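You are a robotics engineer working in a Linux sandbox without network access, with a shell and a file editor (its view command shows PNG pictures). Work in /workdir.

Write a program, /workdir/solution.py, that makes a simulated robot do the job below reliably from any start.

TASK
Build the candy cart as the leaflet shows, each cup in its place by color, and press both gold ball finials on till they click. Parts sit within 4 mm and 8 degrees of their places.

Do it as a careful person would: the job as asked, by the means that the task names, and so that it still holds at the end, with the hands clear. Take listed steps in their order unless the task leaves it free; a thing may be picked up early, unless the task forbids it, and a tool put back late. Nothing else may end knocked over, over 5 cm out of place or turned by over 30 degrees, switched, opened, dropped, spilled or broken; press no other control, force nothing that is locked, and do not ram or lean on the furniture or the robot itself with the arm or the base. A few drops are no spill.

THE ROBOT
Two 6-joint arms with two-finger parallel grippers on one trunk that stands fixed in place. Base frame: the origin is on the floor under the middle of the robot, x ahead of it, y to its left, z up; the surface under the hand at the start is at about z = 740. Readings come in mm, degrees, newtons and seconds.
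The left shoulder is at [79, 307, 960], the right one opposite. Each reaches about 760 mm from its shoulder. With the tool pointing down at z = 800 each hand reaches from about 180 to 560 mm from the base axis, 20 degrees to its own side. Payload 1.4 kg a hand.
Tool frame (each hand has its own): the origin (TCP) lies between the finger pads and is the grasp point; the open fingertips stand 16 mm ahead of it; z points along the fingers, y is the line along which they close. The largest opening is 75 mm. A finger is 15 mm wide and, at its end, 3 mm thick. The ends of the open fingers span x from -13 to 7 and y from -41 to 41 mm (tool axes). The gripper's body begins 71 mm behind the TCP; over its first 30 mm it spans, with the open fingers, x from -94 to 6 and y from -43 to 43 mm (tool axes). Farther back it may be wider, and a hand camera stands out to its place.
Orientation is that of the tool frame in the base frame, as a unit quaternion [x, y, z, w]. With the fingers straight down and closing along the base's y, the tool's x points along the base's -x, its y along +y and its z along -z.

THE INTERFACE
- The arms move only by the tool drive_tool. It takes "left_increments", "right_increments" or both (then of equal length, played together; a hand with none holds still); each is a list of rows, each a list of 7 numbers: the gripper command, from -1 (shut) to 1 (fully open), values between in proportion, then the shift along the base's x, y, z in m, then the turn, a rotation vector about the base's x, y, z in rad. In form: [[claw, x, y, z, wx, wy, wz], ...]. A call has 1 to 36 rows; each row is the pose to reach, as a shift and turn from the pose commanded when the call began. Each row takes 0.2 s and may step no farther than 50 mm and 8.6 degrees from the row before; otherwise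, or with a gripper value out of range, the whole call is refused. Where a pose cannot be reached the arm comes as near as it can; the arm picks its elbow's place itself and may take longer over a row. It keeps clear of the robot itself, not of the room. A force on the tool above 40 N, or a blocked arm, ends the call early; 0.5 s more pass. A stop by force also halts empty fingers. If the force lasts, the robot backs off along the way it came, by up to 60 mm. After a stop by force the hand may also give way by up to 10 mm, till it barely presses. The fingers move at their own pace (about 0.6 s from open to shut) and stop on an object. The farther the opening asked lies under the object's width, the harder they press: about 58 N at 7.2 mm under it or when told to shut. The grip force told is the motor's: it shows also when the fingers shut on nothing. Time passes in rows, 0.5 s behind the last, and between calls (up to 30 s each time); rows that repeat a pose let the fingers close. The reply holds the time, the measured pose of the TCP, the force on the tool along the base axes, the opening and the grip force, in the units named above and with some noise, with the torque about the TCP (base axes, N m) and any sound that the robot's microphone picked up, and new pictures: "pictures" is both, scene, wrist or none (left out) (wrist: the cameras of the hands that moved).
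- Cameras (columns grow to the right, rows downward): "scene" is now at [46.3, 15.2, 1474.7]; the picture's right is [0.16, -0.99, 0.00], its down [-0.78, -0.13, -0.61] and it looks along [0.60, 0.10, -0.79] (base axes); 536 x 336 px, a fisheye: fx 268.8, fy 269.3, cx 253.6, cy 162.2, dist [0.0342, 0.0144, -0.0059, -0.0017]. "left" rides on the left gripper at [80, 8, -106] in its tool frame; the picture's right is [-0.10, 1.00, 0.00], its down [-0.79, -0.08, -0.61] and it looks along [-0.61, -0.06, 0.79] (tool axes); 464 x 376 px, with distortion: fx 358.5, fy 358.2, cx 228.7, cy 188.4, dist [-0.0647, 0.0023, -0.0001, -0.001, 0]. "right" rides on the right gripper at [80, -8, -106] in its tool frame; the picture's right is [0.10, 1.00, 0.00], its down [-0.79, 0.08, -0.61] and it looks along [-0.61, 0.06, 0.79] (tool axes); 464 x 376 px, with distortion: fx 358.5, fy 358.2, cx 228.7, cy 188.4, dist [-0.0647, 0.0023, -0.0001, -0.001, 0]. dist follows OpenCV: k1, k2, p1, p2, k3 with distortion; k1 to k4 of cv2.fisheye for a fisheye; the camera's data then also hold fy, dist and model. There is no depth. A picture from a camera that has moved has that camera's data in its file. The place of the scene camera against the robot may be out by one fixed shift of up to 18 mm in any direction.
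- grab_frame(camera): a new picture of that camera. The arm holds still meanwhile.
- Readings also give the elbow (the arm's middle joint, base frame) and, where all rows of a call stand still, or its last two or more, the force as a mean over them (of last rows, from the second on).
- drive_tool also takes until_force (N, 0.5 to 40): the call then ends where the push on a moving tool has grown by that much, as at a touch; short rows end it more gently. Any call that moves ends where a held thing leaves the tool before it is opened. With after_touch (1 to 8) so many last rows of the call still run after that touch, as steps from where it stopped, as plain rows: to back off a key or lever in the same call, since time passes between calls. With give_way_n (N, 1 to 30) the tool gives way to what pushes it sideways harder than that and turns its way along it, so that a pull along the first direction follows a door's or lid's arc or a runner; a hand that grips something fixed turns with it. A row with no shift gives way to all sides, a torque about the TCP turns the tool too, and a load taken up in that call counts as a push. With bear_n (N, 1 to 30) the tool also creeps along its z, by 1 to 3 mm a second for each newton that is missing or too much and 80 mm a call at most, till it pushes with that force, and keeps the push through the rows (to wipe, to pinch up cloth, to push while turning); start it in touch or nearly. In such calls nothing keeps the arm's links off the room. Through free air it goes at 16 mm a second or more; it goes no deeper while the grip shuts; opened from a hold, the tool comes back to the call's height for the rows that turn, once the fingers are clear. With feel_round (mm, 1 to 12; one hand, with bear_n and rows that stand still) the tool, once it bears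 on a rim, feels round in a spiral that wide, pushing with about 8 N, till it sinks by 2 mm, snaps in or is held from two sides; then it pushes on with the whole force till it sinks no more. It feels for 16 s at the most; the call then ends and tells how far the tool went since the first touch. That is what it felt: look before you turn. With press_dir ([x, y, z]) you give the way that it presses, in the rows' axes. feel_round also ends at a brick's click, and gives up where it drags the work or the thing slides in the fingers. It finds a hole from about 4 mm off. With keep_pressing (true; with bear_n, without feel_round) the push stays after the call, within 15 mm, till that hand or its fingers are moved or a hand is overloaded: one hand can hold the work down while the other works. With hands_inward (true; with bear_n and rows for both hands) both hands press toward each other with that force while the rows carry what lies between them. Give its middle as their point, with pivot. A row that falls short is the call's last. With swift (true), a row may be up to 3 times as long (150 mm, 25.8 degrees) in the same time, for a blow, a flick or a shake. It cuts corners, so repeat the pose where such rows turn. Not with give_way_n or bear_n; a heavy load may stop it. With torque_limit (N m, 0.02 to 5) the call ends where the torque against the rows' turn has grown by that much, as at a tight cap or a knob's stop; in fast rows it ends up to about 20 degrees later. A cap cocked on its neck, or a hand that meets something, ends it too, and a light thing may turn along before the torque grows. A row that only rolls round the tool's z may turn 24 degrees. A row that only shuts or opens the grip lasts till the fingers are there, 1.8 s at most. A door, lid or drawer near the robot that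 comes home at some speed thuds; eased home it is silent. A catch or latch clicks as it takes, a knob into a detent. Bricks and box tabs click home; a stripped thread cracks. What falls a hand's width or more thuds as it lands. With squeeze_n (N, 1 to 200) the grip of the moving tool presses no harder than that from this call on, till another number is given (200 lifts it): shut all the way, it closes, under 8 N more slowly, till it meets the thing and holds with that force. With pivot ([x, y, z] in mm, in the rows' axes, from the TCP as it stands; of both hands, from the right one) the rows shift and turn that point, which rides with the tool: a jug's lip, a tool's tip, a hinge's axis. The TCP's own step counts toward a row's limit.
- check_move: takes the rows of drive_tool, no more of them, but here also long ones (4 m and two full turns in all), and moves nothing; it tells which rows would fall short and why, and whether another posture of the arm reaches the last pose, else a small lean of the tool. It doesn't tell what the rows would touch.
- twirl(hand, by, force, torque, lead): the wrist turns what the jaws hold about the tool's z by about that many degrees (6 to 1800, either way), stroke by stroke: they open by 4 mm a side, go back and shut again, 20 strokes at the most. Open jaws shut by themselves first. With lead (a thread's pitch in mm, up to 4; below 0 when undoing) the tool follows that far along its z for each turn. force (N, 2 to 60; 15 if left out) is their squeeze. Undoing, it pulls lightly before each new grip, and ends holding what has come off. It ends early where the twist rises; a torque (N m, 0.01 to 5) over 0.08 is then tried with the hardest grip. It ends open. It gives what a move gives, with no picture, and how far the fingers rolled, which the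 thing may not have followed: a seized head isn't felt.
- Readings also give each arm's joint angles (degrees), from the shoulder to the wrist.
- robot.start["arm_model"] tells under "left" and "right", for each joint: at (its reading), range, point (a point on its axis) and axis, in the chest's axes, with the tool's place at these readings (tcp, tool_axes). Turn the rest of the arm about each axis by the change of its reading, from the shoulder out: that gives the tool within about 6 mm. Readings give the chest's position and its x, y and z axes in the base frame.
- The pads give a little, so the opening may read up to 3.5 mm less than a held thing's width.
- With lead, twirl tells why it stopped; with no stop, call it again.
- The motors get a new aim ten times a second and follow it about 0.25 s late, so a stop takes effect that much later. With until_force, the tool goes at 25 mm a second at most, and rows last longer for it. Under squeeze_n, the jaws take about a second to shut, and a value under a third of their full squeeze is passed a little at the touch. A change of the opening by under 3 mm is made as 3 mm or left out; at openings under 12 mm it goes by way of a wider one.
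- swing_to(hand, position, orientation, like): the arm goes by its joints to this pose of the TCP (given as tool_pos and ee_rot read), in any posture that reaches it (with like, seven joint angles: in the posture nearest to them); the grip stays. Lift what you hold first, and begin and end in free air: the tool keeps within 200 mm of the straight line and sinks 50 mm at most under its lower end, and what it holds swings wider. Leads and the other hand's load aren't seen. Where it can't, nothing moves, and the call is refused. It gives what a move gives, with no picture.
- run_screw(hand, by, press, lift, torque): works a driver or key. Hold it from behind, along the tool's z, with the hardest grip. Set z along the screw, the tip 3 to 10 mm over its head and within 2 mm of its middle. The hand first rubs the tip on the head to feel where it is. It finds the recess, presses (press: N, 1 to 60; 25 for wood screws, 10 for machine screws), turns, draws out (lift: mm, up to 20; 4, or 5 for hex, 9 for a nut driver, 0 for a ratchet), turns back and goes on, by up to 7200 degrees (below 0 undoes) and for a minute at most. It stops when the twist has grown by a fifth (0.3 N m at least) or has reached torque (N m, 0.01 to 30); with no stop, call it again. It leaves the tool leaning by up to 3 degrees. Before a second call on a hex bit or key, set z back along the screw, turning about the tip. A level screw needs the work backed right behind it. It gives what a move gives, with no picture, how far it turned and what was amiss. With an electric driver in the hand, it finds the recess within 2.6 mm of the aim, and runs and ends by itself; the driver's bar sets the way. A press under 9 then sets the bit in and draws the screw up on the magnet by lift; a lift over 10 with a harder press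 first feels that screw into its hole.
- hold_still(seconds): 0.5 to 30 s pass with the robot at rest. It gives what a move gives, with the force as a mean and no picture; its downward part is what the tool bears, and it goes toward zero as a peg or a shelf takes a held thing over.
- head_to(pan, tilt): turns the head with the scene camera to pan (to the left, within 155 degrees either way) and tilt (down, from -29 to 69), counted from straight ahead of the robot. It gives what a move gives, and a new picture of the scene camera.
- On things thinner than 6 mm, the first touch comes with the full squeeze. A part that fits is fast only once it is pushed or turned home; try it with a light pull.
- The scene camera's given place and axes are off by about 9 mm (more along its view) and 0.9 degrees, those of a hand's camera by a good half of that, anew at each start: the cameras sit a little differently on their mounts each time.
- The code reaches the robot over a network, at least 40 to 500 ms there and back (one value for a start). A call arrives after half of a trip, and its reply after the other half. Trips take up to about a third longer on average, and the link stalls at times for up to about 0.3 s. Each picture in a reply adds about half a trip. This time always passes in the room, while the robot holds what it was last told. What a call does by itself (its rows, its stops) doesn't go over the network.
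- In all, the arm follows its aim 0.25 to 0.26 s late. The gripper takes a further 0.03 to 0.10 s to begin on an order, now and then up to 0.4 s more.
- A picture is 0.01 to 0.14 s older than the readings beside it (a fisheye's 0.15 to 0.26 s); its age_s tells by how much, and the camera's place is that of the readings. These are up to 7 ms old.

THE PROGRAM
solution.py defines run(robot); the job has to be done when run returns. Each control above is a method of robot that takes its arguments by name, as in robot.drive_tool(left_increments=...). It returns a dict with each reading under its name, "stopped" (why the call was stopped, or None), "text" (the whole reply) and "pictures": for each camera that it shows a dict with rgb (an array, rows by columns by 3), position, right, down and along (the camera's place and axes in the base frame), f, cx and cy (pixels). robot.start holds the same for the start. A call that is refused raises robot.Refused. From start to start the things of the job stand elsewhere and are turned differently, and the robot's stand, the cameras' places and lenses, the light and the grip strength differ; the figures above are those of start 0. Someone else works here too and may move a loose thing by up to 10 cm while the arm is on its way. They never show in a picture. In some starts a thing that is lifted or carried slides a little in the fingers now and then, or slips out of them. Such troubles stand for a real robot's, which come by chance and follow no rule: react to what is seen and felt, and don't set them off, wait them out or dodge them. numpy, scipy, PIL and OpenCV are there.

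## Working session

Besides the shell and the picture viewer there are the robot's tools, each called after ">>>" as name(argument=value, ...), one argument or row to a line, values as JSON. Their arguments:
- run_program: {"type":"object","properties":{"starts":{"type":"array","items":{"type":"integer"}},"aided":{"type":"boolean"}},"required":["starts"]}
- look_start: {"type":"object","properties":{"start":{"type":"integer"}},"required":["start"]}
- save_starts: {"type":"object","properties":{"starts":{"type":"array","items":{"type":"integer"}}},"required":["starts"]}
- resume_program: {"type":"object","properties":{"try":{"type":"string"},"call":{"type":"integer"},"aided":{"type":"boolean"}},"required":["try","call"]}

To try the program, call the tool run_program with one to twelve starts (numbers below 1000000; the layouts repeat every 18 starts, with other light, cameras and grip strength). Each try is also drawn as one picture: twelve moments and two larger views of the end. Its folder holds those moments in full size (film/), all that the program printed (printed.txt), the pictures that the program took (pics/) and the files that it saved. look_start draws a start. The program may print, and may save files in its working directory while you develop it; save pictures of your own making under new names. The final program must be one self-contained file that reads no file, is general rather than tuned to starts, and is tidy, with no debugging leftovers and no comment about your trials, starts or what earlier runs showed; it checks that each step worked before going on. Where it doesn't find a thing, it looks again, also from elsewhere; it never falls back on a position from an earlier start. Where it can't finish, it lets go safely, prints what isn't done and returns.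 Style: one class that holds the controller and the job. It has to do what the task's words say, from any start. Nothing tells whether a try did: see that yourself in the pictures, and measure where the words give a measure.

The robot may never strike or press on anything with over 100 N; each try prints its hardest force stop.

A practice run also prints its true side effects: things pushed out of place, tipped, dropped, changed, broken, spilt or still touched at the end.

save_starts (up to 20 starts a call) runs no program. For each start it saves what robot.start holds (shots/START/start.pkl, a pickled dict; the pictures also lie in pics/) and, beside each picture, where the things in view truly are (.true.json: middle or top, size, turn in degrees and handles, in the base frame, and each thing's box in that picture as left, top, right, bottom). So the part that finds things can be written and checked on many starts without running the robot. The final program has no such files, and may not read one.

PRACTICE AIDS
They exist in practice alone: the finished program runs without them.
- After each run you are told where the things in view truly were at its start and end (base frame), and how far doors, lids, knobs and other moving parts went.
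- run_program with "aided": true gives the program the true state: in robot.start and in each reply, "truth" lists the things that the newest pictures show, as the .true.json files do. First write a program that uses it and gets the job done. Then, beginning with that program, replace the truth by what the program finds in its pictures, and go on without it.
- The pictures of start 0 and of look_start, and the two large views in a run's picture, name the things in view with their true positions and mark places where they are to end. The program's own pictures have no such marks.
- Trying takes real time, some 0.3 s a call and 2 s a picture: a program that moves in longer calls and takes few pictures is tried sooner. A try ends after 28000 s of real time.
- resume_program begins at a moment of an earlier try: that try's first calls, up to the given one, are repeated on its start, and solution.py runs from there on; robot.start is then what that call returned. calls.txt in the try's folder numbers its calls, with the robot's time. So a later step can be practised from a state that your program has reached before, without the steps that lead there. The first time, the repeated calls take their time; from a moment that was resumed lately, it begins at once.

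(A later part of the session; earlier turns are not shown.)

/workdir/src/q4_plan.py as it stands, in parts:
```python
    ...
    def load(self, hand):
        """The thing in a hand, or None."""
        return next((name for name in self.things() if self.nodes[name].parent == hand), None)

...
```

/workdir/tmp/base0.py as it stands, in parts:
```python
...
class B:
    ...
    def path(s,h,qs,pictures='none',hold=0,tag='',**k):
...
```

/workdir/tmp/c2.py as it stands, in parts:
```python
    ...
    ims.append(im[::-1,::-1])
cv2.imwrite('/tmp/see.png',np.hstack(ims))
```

>>> run_program(
  starts=[124,125,126,127,128,129],
)

```text
start 124: the program ran to its end; ended at 1178 s after 665 calls; force stops 0; side effects: none; picture: runs/049_start124/film.png
truly, at the start (base frame, mm): plywood cart deck middle [565.0, 97.0, 784.0], turned -15.0 degrees; pink cart wheel middle [395.0, 407.0, 791.0], turned -90.0 degrees; gold axle pin middle [502.0, -251.0, 754.0], turned -38.0 degrees; white scalloped rail middle [455.0, 355.0, 765.0], turned -90.0 degrees; white cart upright middle [580.0, 400.0, 817.0], turned -90.0 degrees; pink cart wheel middle [395.0, 303.0, 791.0], turned -90.0 degrees; gold axle pin middle [353.0, -163.0, 754.0], turned 65.0 degrees; white scalloped rail middle [515.0, 355.0, 765.0], turned -90.0 degrees; white cart upright middle [580.0, 310.0, 817.0], turned -90.0 degrees; teal candy cup middle [516.0, -168.0, 757.0], turned -87.0 degrees; orange candy cup middle [431.0, -391.0, 757.0], turned 105.0 degrees; purple candy cup middle [449.0, -137.0, 757.0], turned 69.0 degrees; striped canopy middle [612.0, -176.0, 759.0], turned 94.0 degrees; candy chalkboard middle [385.0, -187.0, 784.0], turned -90.0 degrees; cart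 handle middle [375.0, 120.0, 761.0], turned 0.0 degrees; gold ball finial middle [337.0, -248.0, 751.0], turned -102.0 degrees
truly, at the end (base frame, mm): plywood cart deck middle [428.0, 15.0, 784.0], turned 16.0 degrees; pink cart wheel middle [464.0, 84.0, 786.0], turned 16.0 degrees; white scalloped rail middle [440.0, 59.0, 812.0], turned -164.0 degrees; white cart upright middle [542.0, 47.0, 864.0], turned -74.0 degrees; pink cart wheel middle [495.0, -25.0, 786.0], turned -164.0 degrees; white scalloped rail middle [461.0, -16.0, 812.0], turned -164.0 degrees; white cart upright middle [359.0, -5.0, 864.0], turned -74.0 degrees; teal candy cup middle [398.0, 8.0, 817.0], turned -43.0 degrees; orange candy cup middle [450.0, 22.0, 817.0], turned -157.0 degrees; purple candy cup middle [502.0, 37.0, 817.0], turned 97.0 degrees; striped canopy middle [450.0, 21.0, 920.0], turned -164.0 degrees; candy chalkboard middle [449.0, 21.0, 965.0], turned -164.0 degrees; cart handle middle [315.0, -17.0, 818.0], turned 16.0 degrees; gold ball finial middle [542.0, 47.0, 935.0], turned -117.0 degrees; gold ball finial middle [359.0, -5.0, 935.0], turned -112.0 degrees; white bearing disc middle [385.0, -645.0, 744.0], turned -90.0 degrees
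the teal isn't where it was
The cart is built.

start 125: the program ran to its end; ended at 3857 s after 2627 calls; force stops 0; side effects: none; picture: runs/049_start125/film.png
truly, at the start (base frame, mm): plywood cart deck middle [375.0, 72.0, 784.0], turned 84.0 degrees; pink cart wheel middle [245.0, 357.0, 791.0], turned -90.0 degrees; gold axle pin middle [367.0, -258.0, 754.0], turned -11.0 degrees; white scalloped rail middle [305.0, 305.0, 765.0], turned -90.0 degrees; white cart upright middle [430.0, 350.0, 817.0], turned -90.0 degrees; pink cart wheel middle [245.0, 253.0, 791.0], turned -90.0 degrees; gold axle pin middle [243.0, -63.0, 754.0], turned -58.0 degrees; white scalloped rail middle [365.0, 305.0, 765.0], turned -90.0 degrees; white cart upright middle [430.0, 260.0, 817.0], turned -90.0 degrees; teal candy cup middle [311.0, -261.0, 757.0], turned 49.0 degrees; orange candy cup middle [353.0, -432.0, 757.0], turned 71.0 degrees; purple candy cup middle [350.0, -174.0, 757.0], turned -58.0 degrees; striped canopy middle [486.0, -278.0, 759.0], turned -99.0 degrees; candy chalkboard middle [235.0, -237.0, 784.0], turned -90.0 degrees; cart handle middle [225.0, 70.0, 761.0], turned 0.0 degrees; gold ball finial middle [279.0, -334.0, 751.0], turned -168.0 degrees
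truly, at the end (base frame, mm): plywood cart deck middle [389.0, -12.0, 784.0], turned 166.0 degrees; white cart upright middle [274.0, 16.0, 864.0], turned 76.0 degrees; striped canopy middle [367.0, -6.0, 920.0], turned 166.0 degrees; candy chalkboard middle [235.0, -237.0, 784.0], turned -90.0 degrees; gold ball finial middle [360.0, -199.0, 751.0], turned -126.0 degrees; white bearing disc middle [235.0, -695.0, 744.0], turned -90.0 degrees; rainbow wheel middle [390.0, -615.0, 754.0], turned -70.0 degrees; leaflet middle [705.0, 75.0, 873.0], turned -95.0 degrees
the right arm was held up
the ball 1 won't go in
the ball 1 won't go in
the ball 1 won't go in
the ball 1 won't go in
the ball 1 won't go in
the ball 1 won't go in
the ball 1 won't go in
the ball 1 won't go in
the ball 1 won't go in
Not fitted: ball 1, board

start 126: the program ran to its end; ended at 1118 s after 683 calls; force stops 0; side effects: none; picture: runs/049_start126/film.png
truly, at the start (base frame, mm): plywood cart deck middle [369.0, 17.0, 784.0], turned -103.0 degrees; pink cart wheel middle [245.0, 357.0, 791.0], turned -90.0 degrees; gold axle pin middle [195.0, -232.0, 754.0], turned -171.0 degrees; white scalloped rail middle [305.0, 305.0, 765.0], turned -90.0 degrees; white cart upright middle [430.0, 350.0, 817.0], turned -90.0 degrees; pink cart wheel middle [245.0, 253.0, 791.0], turned -90.0 degrees; white scalloped rail middle [365.0, 305.0, 765.0], turned -90.0 degrees; white cart upright middle [430.0, 260.0, 817.0], turned -90.0 degrees; teal candy cup middle [408.0, -195.0, 757.0], turned -49.0 degrees; orange candy cup middle [380.0, -367.0, 757.0], turned -97.0 degrees; purple candy cup middle [329.0, -220.0, 757.0], turned 15.0 degrees; striped canopy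 middle [573.0, -253.0, 759.0], turned -75.0 degrees; candy chalkboard middle [235.0, -237.0, 784.0], turned -90.0 degrees; cart handle middle [225.0, 70.0, 761.0], turned 0.0 degrees; gold ball finial middle [246.0, -349.0, 751.0], turned -81.0 degrees; gold ball finial middle [269.0, -411.0, 751.0], turned -25.0 degrees
truly, at the end (base frame, mm): plywood cart deck middle [389.0, -30.0, 784.0], turned 151.0 degrees; pink cart wheel middle [371.0, 46.0, 786.0], turned 151.0 degrees; white scalloped rail middle [350.0, -53.0, 812.0], turned 151.0 degrees; white cart upright middle [286.0, 27.0, 864.0], turned 60.0 degrees; pink cart wheel middle [315.0, -54.0, 786.0], turned 151.0 degrees; white scalloped rail middle [388.0, 15.0, 812.0], turned -29.0 degrees; white cart upright middle [452.0, -65.0, 864.0], turned -119.0 degrees; teal candy cup middle [417.0, -44.0, 817.0], turned -67.0 degrees; orange candy cup middle [369.0, -19.0, 817.0], turned -122.0 degrees; purple candy cup middle [321.0, 8.0, 817.0], turned -1.0 degrees; striped canopy middle [369.0, -19.0, 920.0], turned -29.0 degrees; candy chalkboard middle [369.0, -20.0, 965.0], turned -29.0 degrees; cart handle middle [493.0, -86.0, 818.0], turned -29.0 degrees; gold ball finial middle [452.0, -65.0, 935.0], turned 54.0 degrees; gold ball finial middle [286.0, 27.0, 935.0], turned 96.0 degrees; white bearing disc middle [235.0, -695.0, 744.0], turned -90.0 degrees
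The cart is built.

start 127: the program ran to its end; ended at 972 s after 598 calls; force stops 0; side effects: none; picture: runs/049_start127/film.png
truly, at the start (base frame, mm): plywood cart deck middle [393.0, 106.0, 784.0], turned -91.0 degrees; pink cart wheel middle [295.0, 407.0, 791.0], turned -90.0 degrees; gold axle pin middle [229.0, 13.0, 754.0], turned 73.0 degrees; white scalloped rail middle [355.0, 355.0, 765.0], turned -90.0 degrees; white cart upright middle [480.0, 400.0, 817.0], turned -90.0 degrees; pink cart wheel middle [295.0, 303.0, 791.0], turned -90.0 degrees; gold axle pin middle [277.0, -374.0, 754.0], turned -107.0 degrees; white scalloped rail middle [415.0, 355.0, 765.0], turned -90.0 degrees; white cart upright middle [480.0, 310.0, 817.0], turned -90.0 degrees; teal candy cup middle [454.0, -96.0, 757.0], turned 171.0 degrees; orange candy cup middle [345.0, -407.0, 757.0], turned -4.0 degrees; purple candy cup middle [385.0, -152.0, 757.0], turned 66.0 degrees; striped canopy middle [489.0, -258.0, 759.0], turned -90.0 degrees; candy chalkboard middle [285.0, -187.0, 784.0], turned -90.0 degrees; cart handle middle [275.0, 120.0, 761.0], turned 0.0 degrees; gold ball finial middle [264.0, -280.0, 751.0], turned 135.0 degrees
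truly, at the end (base frame, mm): plywood cart deck middle [446.0, 28.0, 784.0], turned 150.0 degrees; pink cart wheel middle [428.0, 103.0, 786.0], turned 150.0 degrees; gold axle pin middle [435.0, 117.0, 794.0], turned -151.0 degrees; white scalloped rail middle [445.0, 73.0, 812.0], turned 150.0 degrees; white cart upright middle [508.0, -8.0, 864.0], turned -119.0 degrees; pink cart wheel middle [371.0, 4.0, 786.0], turned 150.0 degrees; white scalloped rail middle [406.0, 5.0, 812.0], turned 150.0 degrees; white cart upright middle [343.0, 86.0, 864.0], turned -120.0 degrees; teal candy cup middle [472.0, 12.0, 817.0], turned 150.0 degrees; orange candy cup middle [426.0, 40.0, 817.0], turned -68.0 degrees; purple candy cup middle [380.0, 66.0, 817.0], turned 168.0 degrees; striped canopy middle [425.0, 39.0, 920.0], turned -30.0 degrees; candy chalkboard middle [425.0, 39.0, 965.0], turned -30.0 degrees; cart handle middle [547.0, -31.0, 818.0], turned -30.0 degrees; gold ball finial middle [343.0, 86.0, 935.0], turned 105.0 degrees; gold ball finial middle [508.0, -8.0, 935.0], turned 150.0 degrees
The cart is built.

start 128: the program ran to its end; ended at 2120 s after 1022 calls; force stops 0; side effects: none; picture: runs/049_start128/film.png
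truly, at the start (base frame, mm): plywood cart deck middle [651.0, 12.0, 784.0], turned 94.0 degrees; pink cart wheel middle [395.0, 357.0, 791.0], turned -90.0 degrees; white scalloped rail middle [455.0, 305.0, 765.0], turned -90.0 degrees; white cart upright middle [580.0, 350.0, 817.0], turned -90.0 degrees; pink cart wheel middle [395.0, 253.0, 791.0], turned -90.0 degrees; white scalloped rail middle [515.0, 305.0, 765.0], turned -90.0 degrees; white cart upright middle [580.0, 260.0, 817.0], turned -90.0 degrees; teal candy cup middle [427.0, -162.0, 757.0], turned -14.0 degrees; orange candy cup middle [514.0, -409.0, 757.0], turned -120.0 degrees; purple candy cup middle [667.0, -198.0, 757.0], turned 81.0 degrees; striped canopy middle [762.0, -320.0, 759.0], turned -176.0 degrees; candy chalkboard middle [385.0, -237.0, 784.0], turned -90.0 degrees; cart handle middle [375.0, 70.0, 761.0], turned 0.0 degrees; gold ball finial middle [437.0, -305.0, 751.0], turned 79.0 degrees; gold ball finial middle [382.0, -484.0, 751.0], turned 129.0 degrees; white balloon collar middle [430.0, 695.0, 749.0], turned -90.0 degrees
truly, at the end (base frame, mm): plywood cart deck middle [476.0, -84.0, 784.0], turned -18.0 degrees; pink cart wheel middle [544.0, -45.0, 786.0], turned 162.0 degrees; gold axle pin middle [548.0, -31.0, 794.0], turned 102.0 degrees; white scalloped rail middle [510.0, -54.0, 812.0], turned 162.0 degrees; white cart upright middle [588.0, -120.0, 864.0], turned -108.0 degrees; pink cart wheel middle [509.0, -154.0, 786.0], turned 162.0 degrees; white scalloped rail middle [486.0, -128.0, 812.0], turned 162.0 degrees; white cart upright middle [408.0, -62.0, 864.0], turned -108.0 degrees; teal candy cup middle [447.0, -74.0, 817.0], turned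 -44.0 degrees; orange candy cup middle [498.0, -91.0, 817.0], turned -98.0 degrees; purple candy cup middle [549.0, -107.0, 817.0], turned 85.0 degrees; striped canopy middle [498.0, -91.0, 920.0], turned 162.0 degrees; candy chalkboard middle [498.0, -91.0, 965.0], turned 162.0 degrees; cart handle middle [364.0, -48.0, 818.0], turned -18.0 degrees; gold ball finial middle [588.0, -120.0, 935.0], turned 30.0 degrees; gold ball finial middle [408.0, -62.0, 935.0], turned -159.0 degrees
The cart is built.

start 129: the program ran to its end; ended at 1006 s after 586 calls; force stops 0; side effects: none; picture: runs/049_start129/film.png
truly, at the start (base frame, mm): plywood cart deck middle [502.0, 118.0, 784.0], turned -98.0 degrees; pink cart wheel middle [345.0, 407.0, 791.0], turned -90.0 degrees; gold axle pin middle [640.0, 22.0, 754.0], turned -30.0 degrees; white scalloped rail middle [405.0, 355.0, 765.0], turned -90.0 degrees; white cart upright middle [530.0, 400.0, 817.0], turned -90.0 degrees; pink cart wheel middle [345.0, 303.0, 791.0], turned -90.0 degrees; gold axle pin middle [286.0, -51.0, 754.0], turned 48.0 degrees; white scalloped rail middle [465.0, 355.0, 765.0], turned -90.0 degrees; white cart upright middle [530.0, 310.0, 817.0], turned -90.0 degrees; teal candy cup middle [402.0, -229.0, 757.0], turned -174.0 degrees; orange candy cup middle [476.0, -344.0, 757.0], turned 80.0 degrees; purple candy cup middle [407.0, -62.0, 757.0], turned 97.0 degrees; striped canopy middle [556.0, -175.0, 759.0], turned 91.0 degrees; candy chalkboard middle [335.0, -187.0, 784.0], turned -90.0 degrees; cart handle middle [325.0, 120.0, 761.0], turned 0.0 degrees; gold ball finial middle [363.0, -290.0, 751.0], turned 41.0 degrees
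truly, at the end (base frame, mm): plywood cart deck middle [444.0, 126.0, 784.0], turned -75.0 degrees; pink cart wheel middle [403.0, 60.0, 786.0], turned 105.0 degrees; gold axle pin middle [387.0, 57.0, 794.0], turned 46.0 degrees; white scalloped rail middle [412.0, 94.0, 812.0], turned 105.0 degrees; white cart upright middle [474.0, 13.0, 864.0], turned -165.0 degrees; pink cart wheel middle [513.0, 90.0, 786.0], turned 105.0 degrees; white scalloped rail middle [487.0, 114.0, 812.0], turned 105.0 degrees; white cart upright middle [425.0, 196.0, 864.0], turned -165.0 degrees; teal candy cup middle [436.0, 156.0, 817.0], turned 162.0 degrees; orange candy cup middle [449.0, 105.0, 817.0], turned 108.0 degrees; purple candy cup middle [463.0, 52.0, 817.0], turned 68.0 degrees; striped canopy middle [450.0, 104.0, 920.0], turned 105.0 degrees; candy chalkboard middle [450.0, 105.0, 965.0], turned -75.0 degrees; cart handle middle [413.0, 240.0, 818.0], turned 105.0 degrees; gold ball finial middle [425.0, 196.0, 935.0], turned 60.0 degrees; gold ball finial middle [474.0, 13.0, 935.0], turned 76.0 degrees
something near the ball 1 has moved
The cart is built.
```

View /workdir/runs/049_start125/film.png

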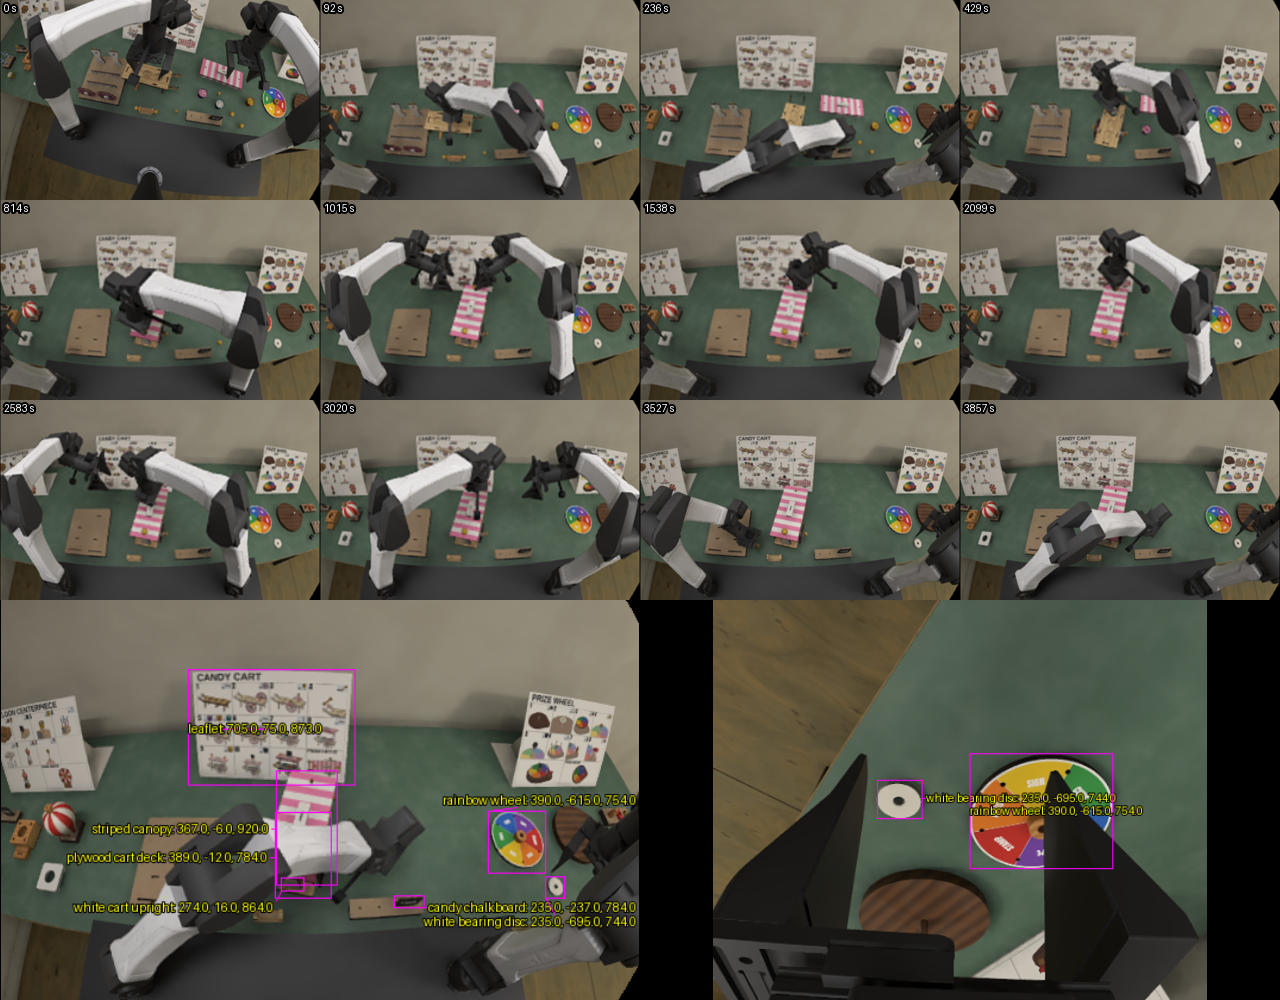

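```bash
cd /workdir/runs/049_start125; cat printed.txt | head -20; wc -l calls.txt; sed -n 1,5p calls.txt | cut -c1-250; grep -n -i "click\|snap\|stop\|thud" calls.txt | cut -c1-200 | head -30; ls pics | wc -l; ls pics | tail -4; cat /workdir/tmp/x_dev.py
```

```text
the right arm was held up
the ball 1 won't go in
the ball 1 won't go in
the ball 1 won't go in
the ball 1 won't go in
the ball 1 won't go in
the ball 1 won't go in
the ball 1 won't go in
the ball 1 won't go in
the ball 1 won't go in
Not fitted: ball 1, board
2627 calls.txt
1 4.1 s drive_tool
2 7.3 s drive_tool
3 8.6 s head_to
4 8.8 s grab_frame
5 10.3 s drive_tool
1592
998_right.json
998_right.png
999_left.json
999_left.png
import pickle, json, os, time, traceback
np.set_printoptions(precision=1, suppress=True, linewidth=200)
CFG = json.load(open('/workdir/tmp/cfg.json'))
class Stop(BaseException): pass
class Proxy:
    def __init__(s, robot, n=0): s.r = robot; s.n = n; s.start = robot.start; s.Refused = robot.Refused; s.last = robot.start; s.t = 0
    def __getattr__(s, k):
        f = getattr(s.r, k)
        def g(**kw):
            r = f(**kw); s.n += 1; s.last = r; s.t = r.get('t', s.t)
            odd = {x: r[x] for x in r if 'sound' in x or 'heard' in x or 'reach' in x}
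            if r.get('stopped') or odd or 'click' in r['text'] or 'thud' in r['text']: s.log('!!', r.get('stopped'), odd, [l for l in r['text'].splitlines() if 'click' in l or 'thud' in l])
            return r
        return g
    def log(s, *a):
        with open('dbg.txt', 'a') as f: print(f'[{s.n}]', *a, file=f)
class Dev(CartBuilder):
    def save(s, tag):
        d = {k: v for k, v in s.__dict__.items() if k not in ('robot', 'nodes', 'latest')}
        d['nodes'] = {n: SimpleNamespace(**{**x.__dict__, 'kind': bool(x.kind)}) for n, x in s.nodes.items()}
        pickle.dump(d, open(f'{tag}.pkl', 'wb'))
    def next_seats(s): return (s.steps_left() or [(None, [], [])])[0]
    def choose_site(s, layout):
        t = time.process_time(); r = super().choose_site(layout); s.robot.log('!! site' if s.seats or s.robot.n > 45 else '  site', None if r is None else (r[:2, 3], round(heading(r))), f'{time.process_time() - t:.0f}s'); return r
    def mark(s, what): s.robot.log('==', what, f't={s.robot.t:.0f}'); s.save(f'ck{s.robot.n}')
    def restore(s, path):
        s.mishaps={h:[] for h in HANDS}; s.__dict__.update(pickle.load(open(path, 'rb')))
        for n, x in s.nodes.items(): x.kind = KINDS[n.split()[0]] if x.kind else None
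        if 'site' not in s.__dict__: s.site = s.where('deck') if s.sited else AWAY
        for w in s.ways.values():
            if w.number >= len(s.nodes[w.name].kind.grips): s.nodes[w.name].kind = s.nodes[w.name].kind.awkward
    def snap(s, camera):
        v = super().snap(camera); n = s.robot.n
        pickle.dump(s.robot.last, open(f'pic{n}.pkl', 'wb')); s.save(f'pre{n}'); return v
    def look(s, camera, *names):
        s.notes = []; s.named = names; r = super().look(camera, *names); s.robot.log(' look', camera[0], ' '.join(s.notes)); s.notes = None; s.save(f'post{s.robot.n}'); return r
    def match(s, view, name, slack=0.0):
        r = super().match(view, name, slack)
        if getattr(s, 'notes', None) is not None and (name in s.named or r.count >= 20 and (merit(r) < r.needed or r.strain > 20)):
            s.notes.append(f'{name}:{r.score:.2f}/{r.count}/{r.strain:.0f}/{norm(step_between(s.where(name, view.camera), r.frame)[:3]):.1f}')
        return r
    def follow(s, hand, postures, pace=40.0, learn=0.3, strain=0):
        import sys; a = s.arms[hand]; q0, aim0, lag, sag = a.posture, a.aim, a.lag, a.sag; r = super().follow(hand, postures, pace, learn, strain)
        f = sys._getframe(1); who = f.f_code.co_name + '<' + f.f_back.f_code.co_name
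        with open('moves.pkl', 'ab') as o: pickle.dump(dict(n=s.robot.n, hand=hand, q0=q0, aim0=aim0, lag=lag, sag=sag, path=np.array(postures), pace=pace, learn=learn, strain=strain, aim=a.aim, q=a.posture, who=who, load=s.load(hand), halted=bool(r['halted']), mounts=a.mounts if s.robot.n < 6 else None), o)
        return r
    def rel(s, name, place): return np.r_[s.where(name, place.base)[:3, 3] - place.frame[:3, 3], s.offset(name, place)[2]]
    def swing(s, way, place, start, size, phase):
        r0 = s.rel(way.name, place); super().swing(way, place, start, size, phase); s.robot.log('  swing', way.name, size, phase, r0, '->', s.rel(way.name, place))
    def advance(s, way, place, out):
        r0 = s.rel(way.name, place); r = super().advance(way, place, out); s.robot.log('  adv', f'{out:.1f}', r0, '->', s.rel(way.name, place), f'{r:.1f}'); return r
    def press(s, way, place):
        n = s.robot.n; c = softness(s.mounts(way.hand), s.arms[way.hand].posture)[0]; r0 = s.rel(way.name, place); r = super().press(way, place)
        s.robot.log('  press', r, f'F{3 * (s.robot.n - n - 1)} soft {c:.1f}', r0, '->', s.rel(way.name, place)); return r
    def meeting(s, way, hold, onward):
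        t = time.process_time(); w, offer = super().meeting(way, hold, onward)
        s.robot.log('  meet', way.hand, way.number, f'{way.cost:.1f} -> {w.cost:.1f}', getattr(w, 'number', None), None if offer is None else (offer[:3, 3], offer[:3, 2]), f'{time.process_time() - t:.0f}s'); return w, offer
    def line_up(s, way, place): s.tries += 1; super().line_up(way, place)
    def watch(s, way, place, side): super().watch(way, place, side); T = s.where(OTHER[way.hand]); s.robot.log('  watch', way.cameras, T[:3, 3], T[:3, 2])
    def find(s, name, views, *a):
        old = s.where(name); r = super().find(name, views, *a); T = s.where(name)
        if old[2, 3] < 4000 or not r or s.site[2, 3] < 4000: s.robot.log('!! find' if gap(old, T)[0] > 10 or not r else '  find', name, len(views), r, old[:3, 3], '->', T[:3, 3], T[:3, 2])
        return r
    def take(s, way, *a):
        T = s.where(way.name) @ way.hold; s.tries = 0
        s.robot.log(' take', way.name, way.hand, f'#{way.number} w{way.grip.width} cost {way.cost:.1f} tilt {np.degrees(np.arccos(-T[2, 2])):.0f} at', T[:3, 3]); super().take(way, *a)
        s.robot.log('  held', s.arms[way.hand].width, step_between(SAME, s.where(way.name, way.hand) @ way.hold) * [1, 1, 1, 57.3, 57.3, 57.3])
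    def insert(s, way, place):
        super().insert(way, place); s.robot.log('  in hand', step_between(SAME, s.where(way.name, way.hand) @ way.hold) * [1, 1, 1, 57.3, 57.3, 57.3])
    def put(s, way, place): super().put(way, place); s.robot.log('** put', way.name, way.hand[0], place.base, f'x{s.tries}', s.rel(way.name, place))
    def go(s, hand, tool):
        name = s.load(hand)
        if name and name in s.drops:
            s.drops.remove(name); (goal,), _ = s.postures(hand, tool)
            path = next((p for p in (s.route(hand, goal, m) for m in (25, 12, 6)) if p is not None), None)
            if path is not None:
                fine = s.divide(hand, [s.arms[hand].posture] + list(path), 15, 4); k = int(len(fine) * s.dice.random() ** 1.5) + 1
                s.follow(hand, fine[:k]); s.robot.log('!! DROP', name, f'{k}/{len(fine)}', s.where(name)[:3, 3]); s.dropped = name
                s.set_fingers(hand, s.arms[hand].width + 9); s.set_fingers(hand, 0); raise RuntimeError('dropped')
        super().go(hand, tool)
    def sway(s, names, kept): super().sway([n for n in names if n not in s.fakes], kept)
    def search(s, name):
        super().search(name); T = s.where(name); s.robot.log('!! at', name, s.nodes[name].parent, carry(T, s.nodes[name].kind.middle), 'x', T[:3, 0], 'y', T[:3, 1], 'z', T[:3, 2])
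    def step(s):
        if CFG.get('drop') and s.troubles >= 5 and not s.ways:
            part, names, seats = s.next_seats(); name = s.dropped if s.dropped in names else names[0]; s.robot.log('!! GAVE UP', name)
            if part in ('upright', 'canopy') or 'deck' in s.lost or len(s.fakes) > 2: raise Stop
            s.fakes.append(name); s.lost.pop(name, None); s.seats[name] = next(k for k, p in enumerate(LEAFLET[part]) if p is seats[-1]); s.troubles = 0
        if CFG.get('drop') and 'deck' in s.nodes and s.next_seats()[0] is None and s.fakes: raise Stop
        part = s.next_seats()[0] if 'deck' in s.nodes else 'survey'; s.mark(f'step {part}')
        if part == CFG.get('stop', 0): raise Stop
        try: return super().step()
        except RuntimeError as e: s.robot.log('!! TROUBLE', e); raise
        except Exception: s.robot.log('!! CRASH', traceback.format_exc()[-900:]); raise
def run(robot):
    t = time.time()
    if robot.start.get('t', 9) < 1 and len(robot.start['pictures']) == 3: 
        b = Dev(Proxy(robot)); b.resumed = False; b.dice = np.random.default_rng(int(robot.start['pictures']['scene']['rgb'].sum())); b.fakes = []; b.dropped = None
        b.drops = [NAMES[p][b.dice.integers(len(NAMES[p]))] for p in NAMES if b.dice.random() < CFG.get('drop', {}).get(p, 0)]
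    else: b = Dev.__new__(Dev); b.robot = Proxy(robot, CFG['call']); b.restore(f"/workdir/runs/{CFG['try']}/ck{CFG['call']}.pkl"); b.resumed = True
    try:
        if b.resumed and CFG.get('exec'): exec(CFG['exec'], globals(), {'b': b})
        b.build()
    except Stop: pass
    except Exception: b.robot.log('!!', traceback.format_exc()[-700:])
    b.mark('end'); b.robot.log('** real', round(time.time() - t), 'cpu', round(time.process_time()))
```

```bash
cd /workdir/runs/049_start125; python3 - <<'EOF'
import glob,json,os,re
L=open('calls.txt').read().splitlines()
print(L[500:503]); 
fs=sorted(glob.glob('pics/*.png'),key=lambda f:int(os.path.basename(f).split('_')[0]))
print(len(fs),fs[:3],fs[-3:]); print(open(fs[300].replace('.png','.json')).read()[:700])
print([l for l in L if len(l.split())>4][:20])
for f in fs:
    n=int(os.path.basename(f).split('_')[0])
    if 500<n<800:
        j=json.load(open(f.replace('.png','.json'))); print(n,f.split('_')[1][0],L[n-1].split()[1],[round(x) for x in j['position']],end=' | ')
EOF
ls | head
```

```text
['501 858.1 s drive_tool', '502 861.6 s drive_tool', '503 862.9 s drive_tool']
796 ['pics/000_scene.png', 'pics/000_left.png', 'pics/000_right.png'] ['pics/2693_right.png', 'pics/2697_left.png', 'pics/2702_left.png']
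{"position": [441.1, -155.1, 984.9], "right": [-0.9874, 0.1535, -0.0394], "down": [-0.0062, 0.211, 0.9775], "along": [0.1584, 0.9654, -0.2074], "f": 358.5, "cx": 228.7, "cy": 188.4, "fy": 358.2, "dist": [-0.0647, 0.0023, -0.0001, -0.001, 0], "model": "radial", "age_s": 0.122}
[]
507 r 867.3 [201, -301, 876] | 509 r 870.7 [232, -72, 1056] | 511 r 874.2 [232, -76, 1047] | 515 r 886.9 [233, -75, 1048] | 521 r 901.4 [234, -74, 1038] | 535 r 925.3 [233, -80, 1062] | 538 r 928.1 [271, -214, 859] | 540 r 930.3 [276, -216, 855] | 545 r 935.2 [278, -224, 860] | 555 s 945.8 [44, 0, 1470] | 556 s 947.5 [44, 0, 1470] | 559 r 950.8 [247, -291, 968] | 561 r 959.3 [292, -132, 973] | 563 r 961.6 [362, -411, 966] | 569 r 971.3 [295, -153, 911] | 571 r 973.3 [299, -154, 909] | 583 r 992.3 [298, -145, 913] | 585 r 993.2 [508, -159, 948] | 587 r 995.9 [506, -157, 937] | 595 r 1002.6 [504, -161, 942] | 606 r 1020.8 [504, -162, 938] | 618 r 1037.5 [504, -160, 940] | 619 l 1038.9 [454, 210, 982] | 621 r 1041.0 [504, -161, 940] | 622 l 1042.0 [454, 210, 982] | 626 r 1045.3 [504, -161, 939] | 627 l 1046.0 [454, 210, 983] | 636 r 1055.4 [505, -157, 937] | 637 l 1056.8 [454, 209, 983] | 640 r 1059.0 [506, -159, 941] | 641 l 1060.6 [455, 209, 983] | 645 r 1063.9 [505, -160, 940] | 646 l 1064.9 [455, 209, 983] | 656 r 1081.5 [506, -158, 937] | 657 l 1081.7 [455, 209, 983] | 660 r 1084.8 [504, -161, 940] | 661 l 1085.9 [456, 209, 983] | 666 r 1097.0 [506, -158, 936] | 667 l 1098.4 [456, 209, 983] | 670 r 1100.5 [506, -159, 941] | 671 l 1101.9 [456, 209, 983] | 679 r 1109.5 [506, -159, 939] | 680 l 1110.6 [456, 208, 983] | 687 r 1124.8 [504, -157, 936] | 688 l 1125.0 [456, 208, 983] | 692 r 1128.0 [503, -157, 941] | 693 l 1129.4 [451, 215, 982] | 695 r 1131.7 [503, -162, 940] | 696 l 1132.7 [451, 215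, 982] | 707 r 1149.5 [504, -158, 936] | 708 l 1150.9 [450, 215, 982] | 711 r 1154.0 [501, -161, 938] | 712 l 1154.2 [450, 215, 982] | 719 r 1168.2 [500, -160, 938] | 720 l 1169.6 [450, 216, 983] | 723 r 1172.0 [506, -160, 941] | 724 l 1173.2 [450, 216, 983] | 728 r 1176.5 [502, -163, 941] | 729 l 1177.5 [450, 216, 983] | 737 r 1184.9 [502, -160, 938] | 738 l 1186.0 [450, 216, 983] | 742 r 1196.0 [504, -160, 946] | 743 l 1196.8 [450, 212, 983] | 746 r 1206.4 [502, -162, 943] | 747 l 1213.6 [450, 212, 983] | 757 r 1226.8 [504, -161, 939] | 758 l 1226.9 [450, 212, 984] | 761 r 1231.2 [501, -161, 940] | 762 l 1232.2 [450, 212, 984] | 767 r 1242.5 [501, -162, 940] | 768 l 1242.6 [450, 211, 984] | 776 r 1250.3 [501, -162, 940] | 777 l 1251.7 [450, 211, 984] | 780 r 1255.0 [502, -162, 947] | 781 l 1256.1 [450, 211, 984] | 786 r 1261.9 [500, -163, 942] | 787 l 1262.0 [450, 211, 984] | 798 r 1284.2 [504, -161, 940] | 799 l 1284.7 [450, 211, 984] | calls.txt
film
film.png
pics
printed.txt
solution.py
```

```bash
cd /workdir/tmp; cat > pics.py <<'EOF'
"""pics.py RUNDIR n n n ... : contact sheet of saved pictures"""
import sys,glob,cv2,numpy as np
d=sys.argv[1]; ims=[]
for n in sys.argv[2:]:
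    f=glob.glob(f'/workdir/runs/{d}/pics/{int(n):03d}_*.png')[0]; im=cv2.resize(cv2.imread(f),(464,376)); cv2.putText(im,n,(4,16),0,0.55,(0,255,255),2); ims.append(im)
while len(ims)%3: ims.append(ims[0]*0)
cv2.imwrite('/tmp/see.png',np.vstack([np.hstack(ims[i:i+3]) for i in range(0,len(ims),3)]))
EOF
python3 pics.py 049_start125 540 545 559 571 583 585 587 595 618 619 626 627
```

```text
(no output)
```

View /tmp/see.png

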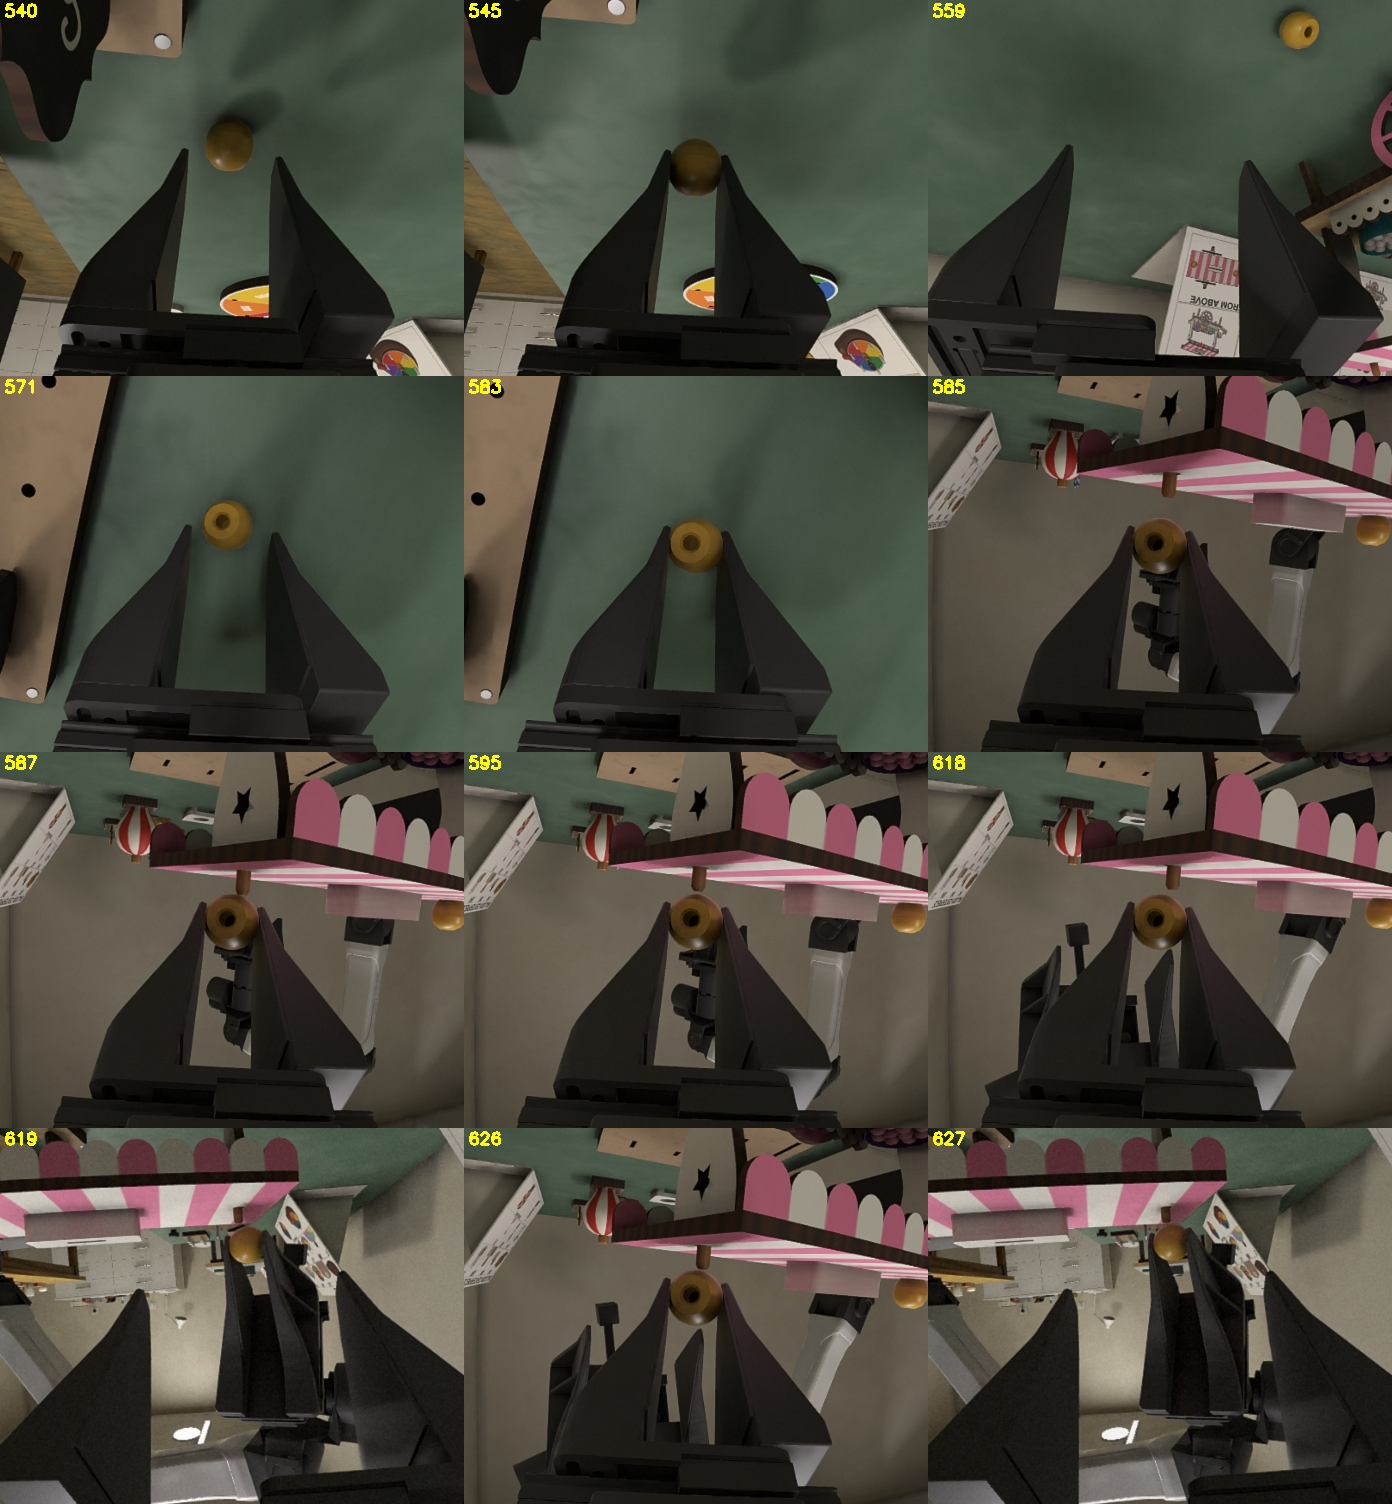

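```bash
cd /workdir/tmp; python3 - <<'EOF'
import glob,json,os
d='/workdir/runs/049_start125'
fs=sorted(glob.glob(d+'/pics/*.png'),key=lambda f:int(os.path.basename(f).split('_')[0]))
out=[]
for f in fs:
    n=int(os.path.basename(f).split('_')[0]); j=json.load(open(f.replace('.png','.json')))
    if n>800 and f.split('_')[-1][0]!='s' and j['along'][2]<-0.6: out.append(f"{n}{f.split('_')[-1][0]}")
print(out)
EOF
sed -n '/^def make_sight/,$p' ../src/p3_vision.py
```

```text
['804r', '809r', '812r', '814r', '822r', '1004r', '1009r', '1012r', '1014r', '1023r', '1371r', '1425r', '1692r', '1694r', '1705r', '1707r', '1709r', '1718r', '1729r', '1737r', '1747r', '1750r', '1756r', '1760r', '1766r', '1777r', '1781r', '1790r', '1801r', '1805r', '1811r', '1818r', '1823r', '1826r', '1833r', '1841r', '1845r', '1852r', '1858r', '1862r', '1871r', '1877r', '1882r', '1885r', '1896r', '1900r', '1907r', '1916r', '1920r', '1930r', '1939r', '1945r', '1950r']
def make_sight(view, camera, drawn):
    """What a search needs of a picture: how well the known things explain each pixel, and up to what height they hide it."""
    tones, (width, height) = balanced(view), view.size
    light = tones.mean(2)
    usual = likeness(tones, MAT) * np.exp(100 * (cv2.blur(light, (5, 5)) ** 2 - cv2.blur(light ** 2, (5, 5))))
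    known = cv2.dilate(drawn.near, np.ones((5, 5))) > 0
    for offset in ((0, 0), (2, 2), (2, -2), (-2, 2), (-2, -2)):
        usual[known] = np.maximum(usual[known], likeness(tones[known], drawn.colours[np.roll(drawn.face, offset, (0, 1))[known]]))
    lines = rays(view, np.stack(np.meshgrid(range(width), range(height)), -1)) @ camera[:3, :3].T
    heights = np.where(drawn.near > 0, camera[2, 3] + lines[..., 2] / np.maximum(drawn.near, 1e-6), 0)
    return SimpleNamespace(tones=tones, usual=usual, heights=np.where(view.valid, cv2.dilate(heights, np.ones((5, 5))), np.inf),
                           ground=camera[:3, 3] + lines * (TABLE - camera[2, 3]) / np.minimum(lines[..., 2:], -1e-3),
                           lens=np.c_[np.diag([view.f, view.f, 0])[:, :2], [*view.centre, 1]] @ inv(camera)[:3],
                           eye=camera[:3, 3], f=view.f, drawn=drawn)


def table_outline(sight):
    """The part of the table that a picture shows, as rows (x, y, 1) that give a point's distance inside each edge."""
    grid = np.array([[5, 0, 100], [0, 5, -700], [0, 0, TABLE], [0, 0, 1.0]])
    green = np.float32((sight.tones[..., 1] - sight.tones[..., ::2].max(2) > 0.08) & (sight.heights < TABLE))
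    green = cv2.warpPerspective(green, sight.lens @ grid, (160, 280), flags=cv2.WARP_INVERSE_MAP) > 0.5
    _, labels, sizes, _ = cv2.connectedComponentsWithStats(cv2.morphologyEx(np.uint8(green), cv2.MORPH_OPEN, np.ones((5, 5))))
    return -ConvexHull(np.argwhere((labels > 0) & (sizes[labels, 4] > 400))[:, ::-1] * 5 + grid[:2, 2]).equations


def inland(table, points):
    """For each row of points, how far they keep inside the table's edges."""
    return (points[..., :2] @ table[:, :2].T + table[:, 2]).min((-2, -1))


def plan_view(bodies, cell):
    """A drawing of bodies from far above, with the point that each pixel shows."""
    view = SimpleNamespace(f=2e4 / cell, centre=np.array([110, 110]), size=np.array([221, 221]),
                           valid=np.ones((221, 221), bool), frame=shift(z=2e4) @ turn(X, 180))
    drawn = render(view, [(mesh, inv(view.frame) @ frame) for mesh, frame in bodies])
    v, u = np.mgrid[-110:111, -110:111]
    drawn.points = np.dstack([cell * u, -cell * v, 2e4 - 1 / np.maximum(drawn.near, 1e-9)])
    return drawn


def probes(bodies, radius):
    """Points that tell bodies from above, as (x, y, z, colour, inside): some on them, and some around them."""
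    cell = max(radius / 50, 0.7)
    drawn = plan_view(bodies, cell)
    away, (rows, columns) = distance_transform_edt(drawn.face == 0, return_indices=True)
    found = []
    for inside, mask, count in ((True, away == 0, 60), (False, np.abs(away * cell - 6 - radius / 20) < cell, 30)):
        v, u = np.nonzero(mask)
        for k in np.random.default_rng(0).permutation(len(v))[:count]:
            nearest = rows[v[k], u[k]], columns[v[k], u[k]]
            colour = tuple(np.round(drawn.colours[drawn.face[nearest]] / 12) * 12)
            found.append((*drawn.points[v[k], u[k], :2], 6 * round(drawn.points[nearest][2] / 6), colour, inside))
    return found


def sweep(sights, bodies, radius, period, area):
    """The likeliest places of bodies within an area, as (score, frame)."""
    cell = np.clip(radius / 14, 2.5, 8)
    border = int(2.2 * radius / cell) + 4
    inner = (np.ptp(area, axis=0) / cell).astype(int)
    corner, points = area[0] - border * cell, probes(bodies, radius)
    maps = {point[2:]: np.zeros((*(inner[::-1] + 2 * border), 2), np.float32) for point in points}
    for sight in sights:
        evidence = {colour: likeness(sight.tones, colour) - sight.usual for colour in {point[3] for point in points}}
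        for (z, colour, inside), total in maps.items():
            plane = sight.lens @ [[cell, 0, corner[0]], [0, cell, corner[1]], [0, 0, z], [0, 0, 1]]
            clear = np.float32(sight.heights < z)
            total += cv2.warpPerspective(np.dstack([evidence[colour] * clear * (1 if inside else -1), clear]), plane,
                                         total.shape[1::-1], flags=cv2.WARP_INVERSE_MAP | cv2.INTER_LINEAR)
    maps = {key: total[..., 0] / np.maximum(total[..., 1], min(len(sights), 1.6)) for key, total in maps.items()}
    yaws, scores = np.arange(0, period, np.clip(500 / radius, 4, 20)), []
    for yaw in yaws:
        parts = np.zeros((2, *inner[::-1]), np.float32)
        for point in points:
            u, v = np.round(turn(Z, yaw)[:2, :2] @ point[:2] / cell).astype(int) + border
            parts[int(point[4])] += maps[point[2:]][v:v + inner[1], u:u + inner[0]]
        scores.append(parts[1] / 90 + np.minimum(parts[0] / 90, parts[1] / 120))
    scores, places, crowded = np.array(scores), [], np.zeros(inner[::-1])
    for _ in range(10):
        k, v, u = np.unravel_index((scores - crowded).argmax(), scores.shape)
        crowded += 0.06 * (norm(np.indices(crowded.shape).T - [v, u], axis=2).T < 80 / cell)
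        places.append((scores[k, v, u], shift(*area[0] + cell * np.array([u, v])) @ turn(Z, yaws[k])))
        near = int(max(radius / 4, 14) / cell)
        scores[np.abs(wrap(yaws - yaws[k], period)) < 50, max(v - near, 0):v + near + 1, max(u - near, 0):u + near + 1] = -1
    return places


def skin(shape, random):
    """Points all over a thing, given from its middle and in random order, and the faces on which they lie."""
    points, faces = [], []
    for side in (turn(axis, angle) for axis, angle in ((X, 0), (X, 90), (X, 180), (X, 270), (Y, 90), (Y, 270))):
        drawn = plan_view([(shape.mesh, side @ pose(-shape.middle))], shape.radius / 100)
        points.append(carry(inv(side), drawn.points[drawn.face > 0]))
        faces.append(drawn.face[drawn.face > 0] - 1)
    some = random.permutation(sum(map(len, faces)))[:400]
    return np.vstack(points)[some], np.concatenate(faces)[some]


def jolted(frames, mm, radians, random):
    """The frames, each shifted and turned at random by about so much."""
    steps = np.tile(np.eye(4), (len(frames), 1, 1))
    sizes = np.exp(random.normal(0, 0.7, (len(frames), 1)))
    steps[:, :3, 3] = random.normal(0, mm, (len(frames), 3)) * sizes
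    steps[:, :3, :3] = Rotation.from_rotvec(random.normal(0, radians, (len(frames), 3)) * sizes).as_matrix()
    return frames @ steps


def tumble(sights, shape, area, table, random):
    """The likeliest places of a thing that may lie any way up and on anything, as (score, frame).
    Many frames are tried; the best of them then creep to where the thing covers most of its colours."""
    points, faces = skin(shape, random)
    colours, tints = np.unique(shape.colours[faces], axis=0, return_inverse=True)
    evidence = []
    for sight in sights:
        usual = np.maximum(sight.usual, 0.8 * likeness(sight.tones, 0.5 * sight.drawn.colours[sight.drawn.face]))
        layers = np.dstack([likeness(sight.tones, shade * colour) - usual for colour in colours for shade in (0.45, 0.85)])
        evidence.append(np.where(inland(table, sight.ground[..., None, None, :]) > 8, layers, np.minimum(layers, 0)))

    def scores(frames, maps, count):
        spots, normals = carry_all(frames, points[:count]), shape.mesh.normals[faces[:count]] @ frames[:, :3, :3].transpose(0, 2, 1)
        layers = 2 * tints.ravel()[:count] + (normals[..., 2] > 0.35)
        total = -np.maximum(TABLE - 2 - spots[..., 2].min(1), 0) / 30
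        for sight, image in zip(sights, maps):
            pixels = spots @ sight.lens[:, :3].T + sight.lens[:, 3]
            u, v = np.clip(pixels[..., :2] / np.maximum(pixels[..., 2:], 1), 0, np.array(image.shape[1::-1]) - 1).astype(int).transpose(2, 0, 1)
            facing = np.maximum(normals @ unit(sight.eye - frames[:, :3, 3])[..., None], 0)[..., 0]
            total += 4 * (facing * image[v, u, layers] * (spots[..., 2] > sight.heights[v, u] - 4)).mean(1) / len(sights)
        return total

    frames = np.tile(np.eye(4), (int(np.ptp(area, axis=0).prod() / 5), 1, 1))
    frames[:, :3, :3] = Rotation.from_quat(random.normal(size=(len(frames), 4))).as_matrix()
    frames[:, :3, 3] = np.c_[random.uniform(*area, (len(frames), 2)), TABLE + 5 + random.exponential(35, len(frames))]
    for size, kept, count in ((0.2, 400, 40), (0.1, 200, 80), (0.04, 80, 160), (0.015, 30, 400)):
        blurs = [size * max(shape.radius, 30) * sight.f / norm(sight.eye - [*area.mean(0), TABLE]) for sight in sights]
        maps = [cv2.GaussianBlur(np.maximum(image, -0.0015 / size ** 2), (0, 0), max(blur / 2, 0.5))
                for image, blur in zip(evidence, blurs)]
        frames, crowds = frames[np.argsort(-scores(frames, maps, count))], collections.defaultdict(itertools.count)
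        ranks = np.array([next(crowds[tuple(cell)]) for cell in frames[:, :2, 3] // 50])
        frames = frames[np.argsort(ranks > kept / 4, kind="stable")[:kept]]
        for _ in range(16):
            tries = np.concatenate([frames, jolted(np.tile(frames, (11, 1, 1)), size * max(shape.radius, 20) / 2, size * 1.5, random)])
            best = scores(tries, maps, count).reshape(12, -1).argmax(0)
            frames = tries.reshape(12, -1, 4, 4)[best, np.arange(kept)]
    flips = np.array([SAME] + [turn(axis, angle) for axis in (X, Y, Z) for angle in (90, 180, 270)])
    frames, places = (frames[:, None] @ flips).reshape(-1, 4, 4), []
    for score, frame in sorted(zip(scores(frames, maps, count), frames @ pose(-shape.middle)), key=lambda place: -place[0]):
        if len(places) < 12 and all(norm((frame @ shape.turns - other) * [20, 20, 20, 1], axis=(1, 2)).min() > 14 for _, other in places):
            places.append((score, frame))
    return places
```

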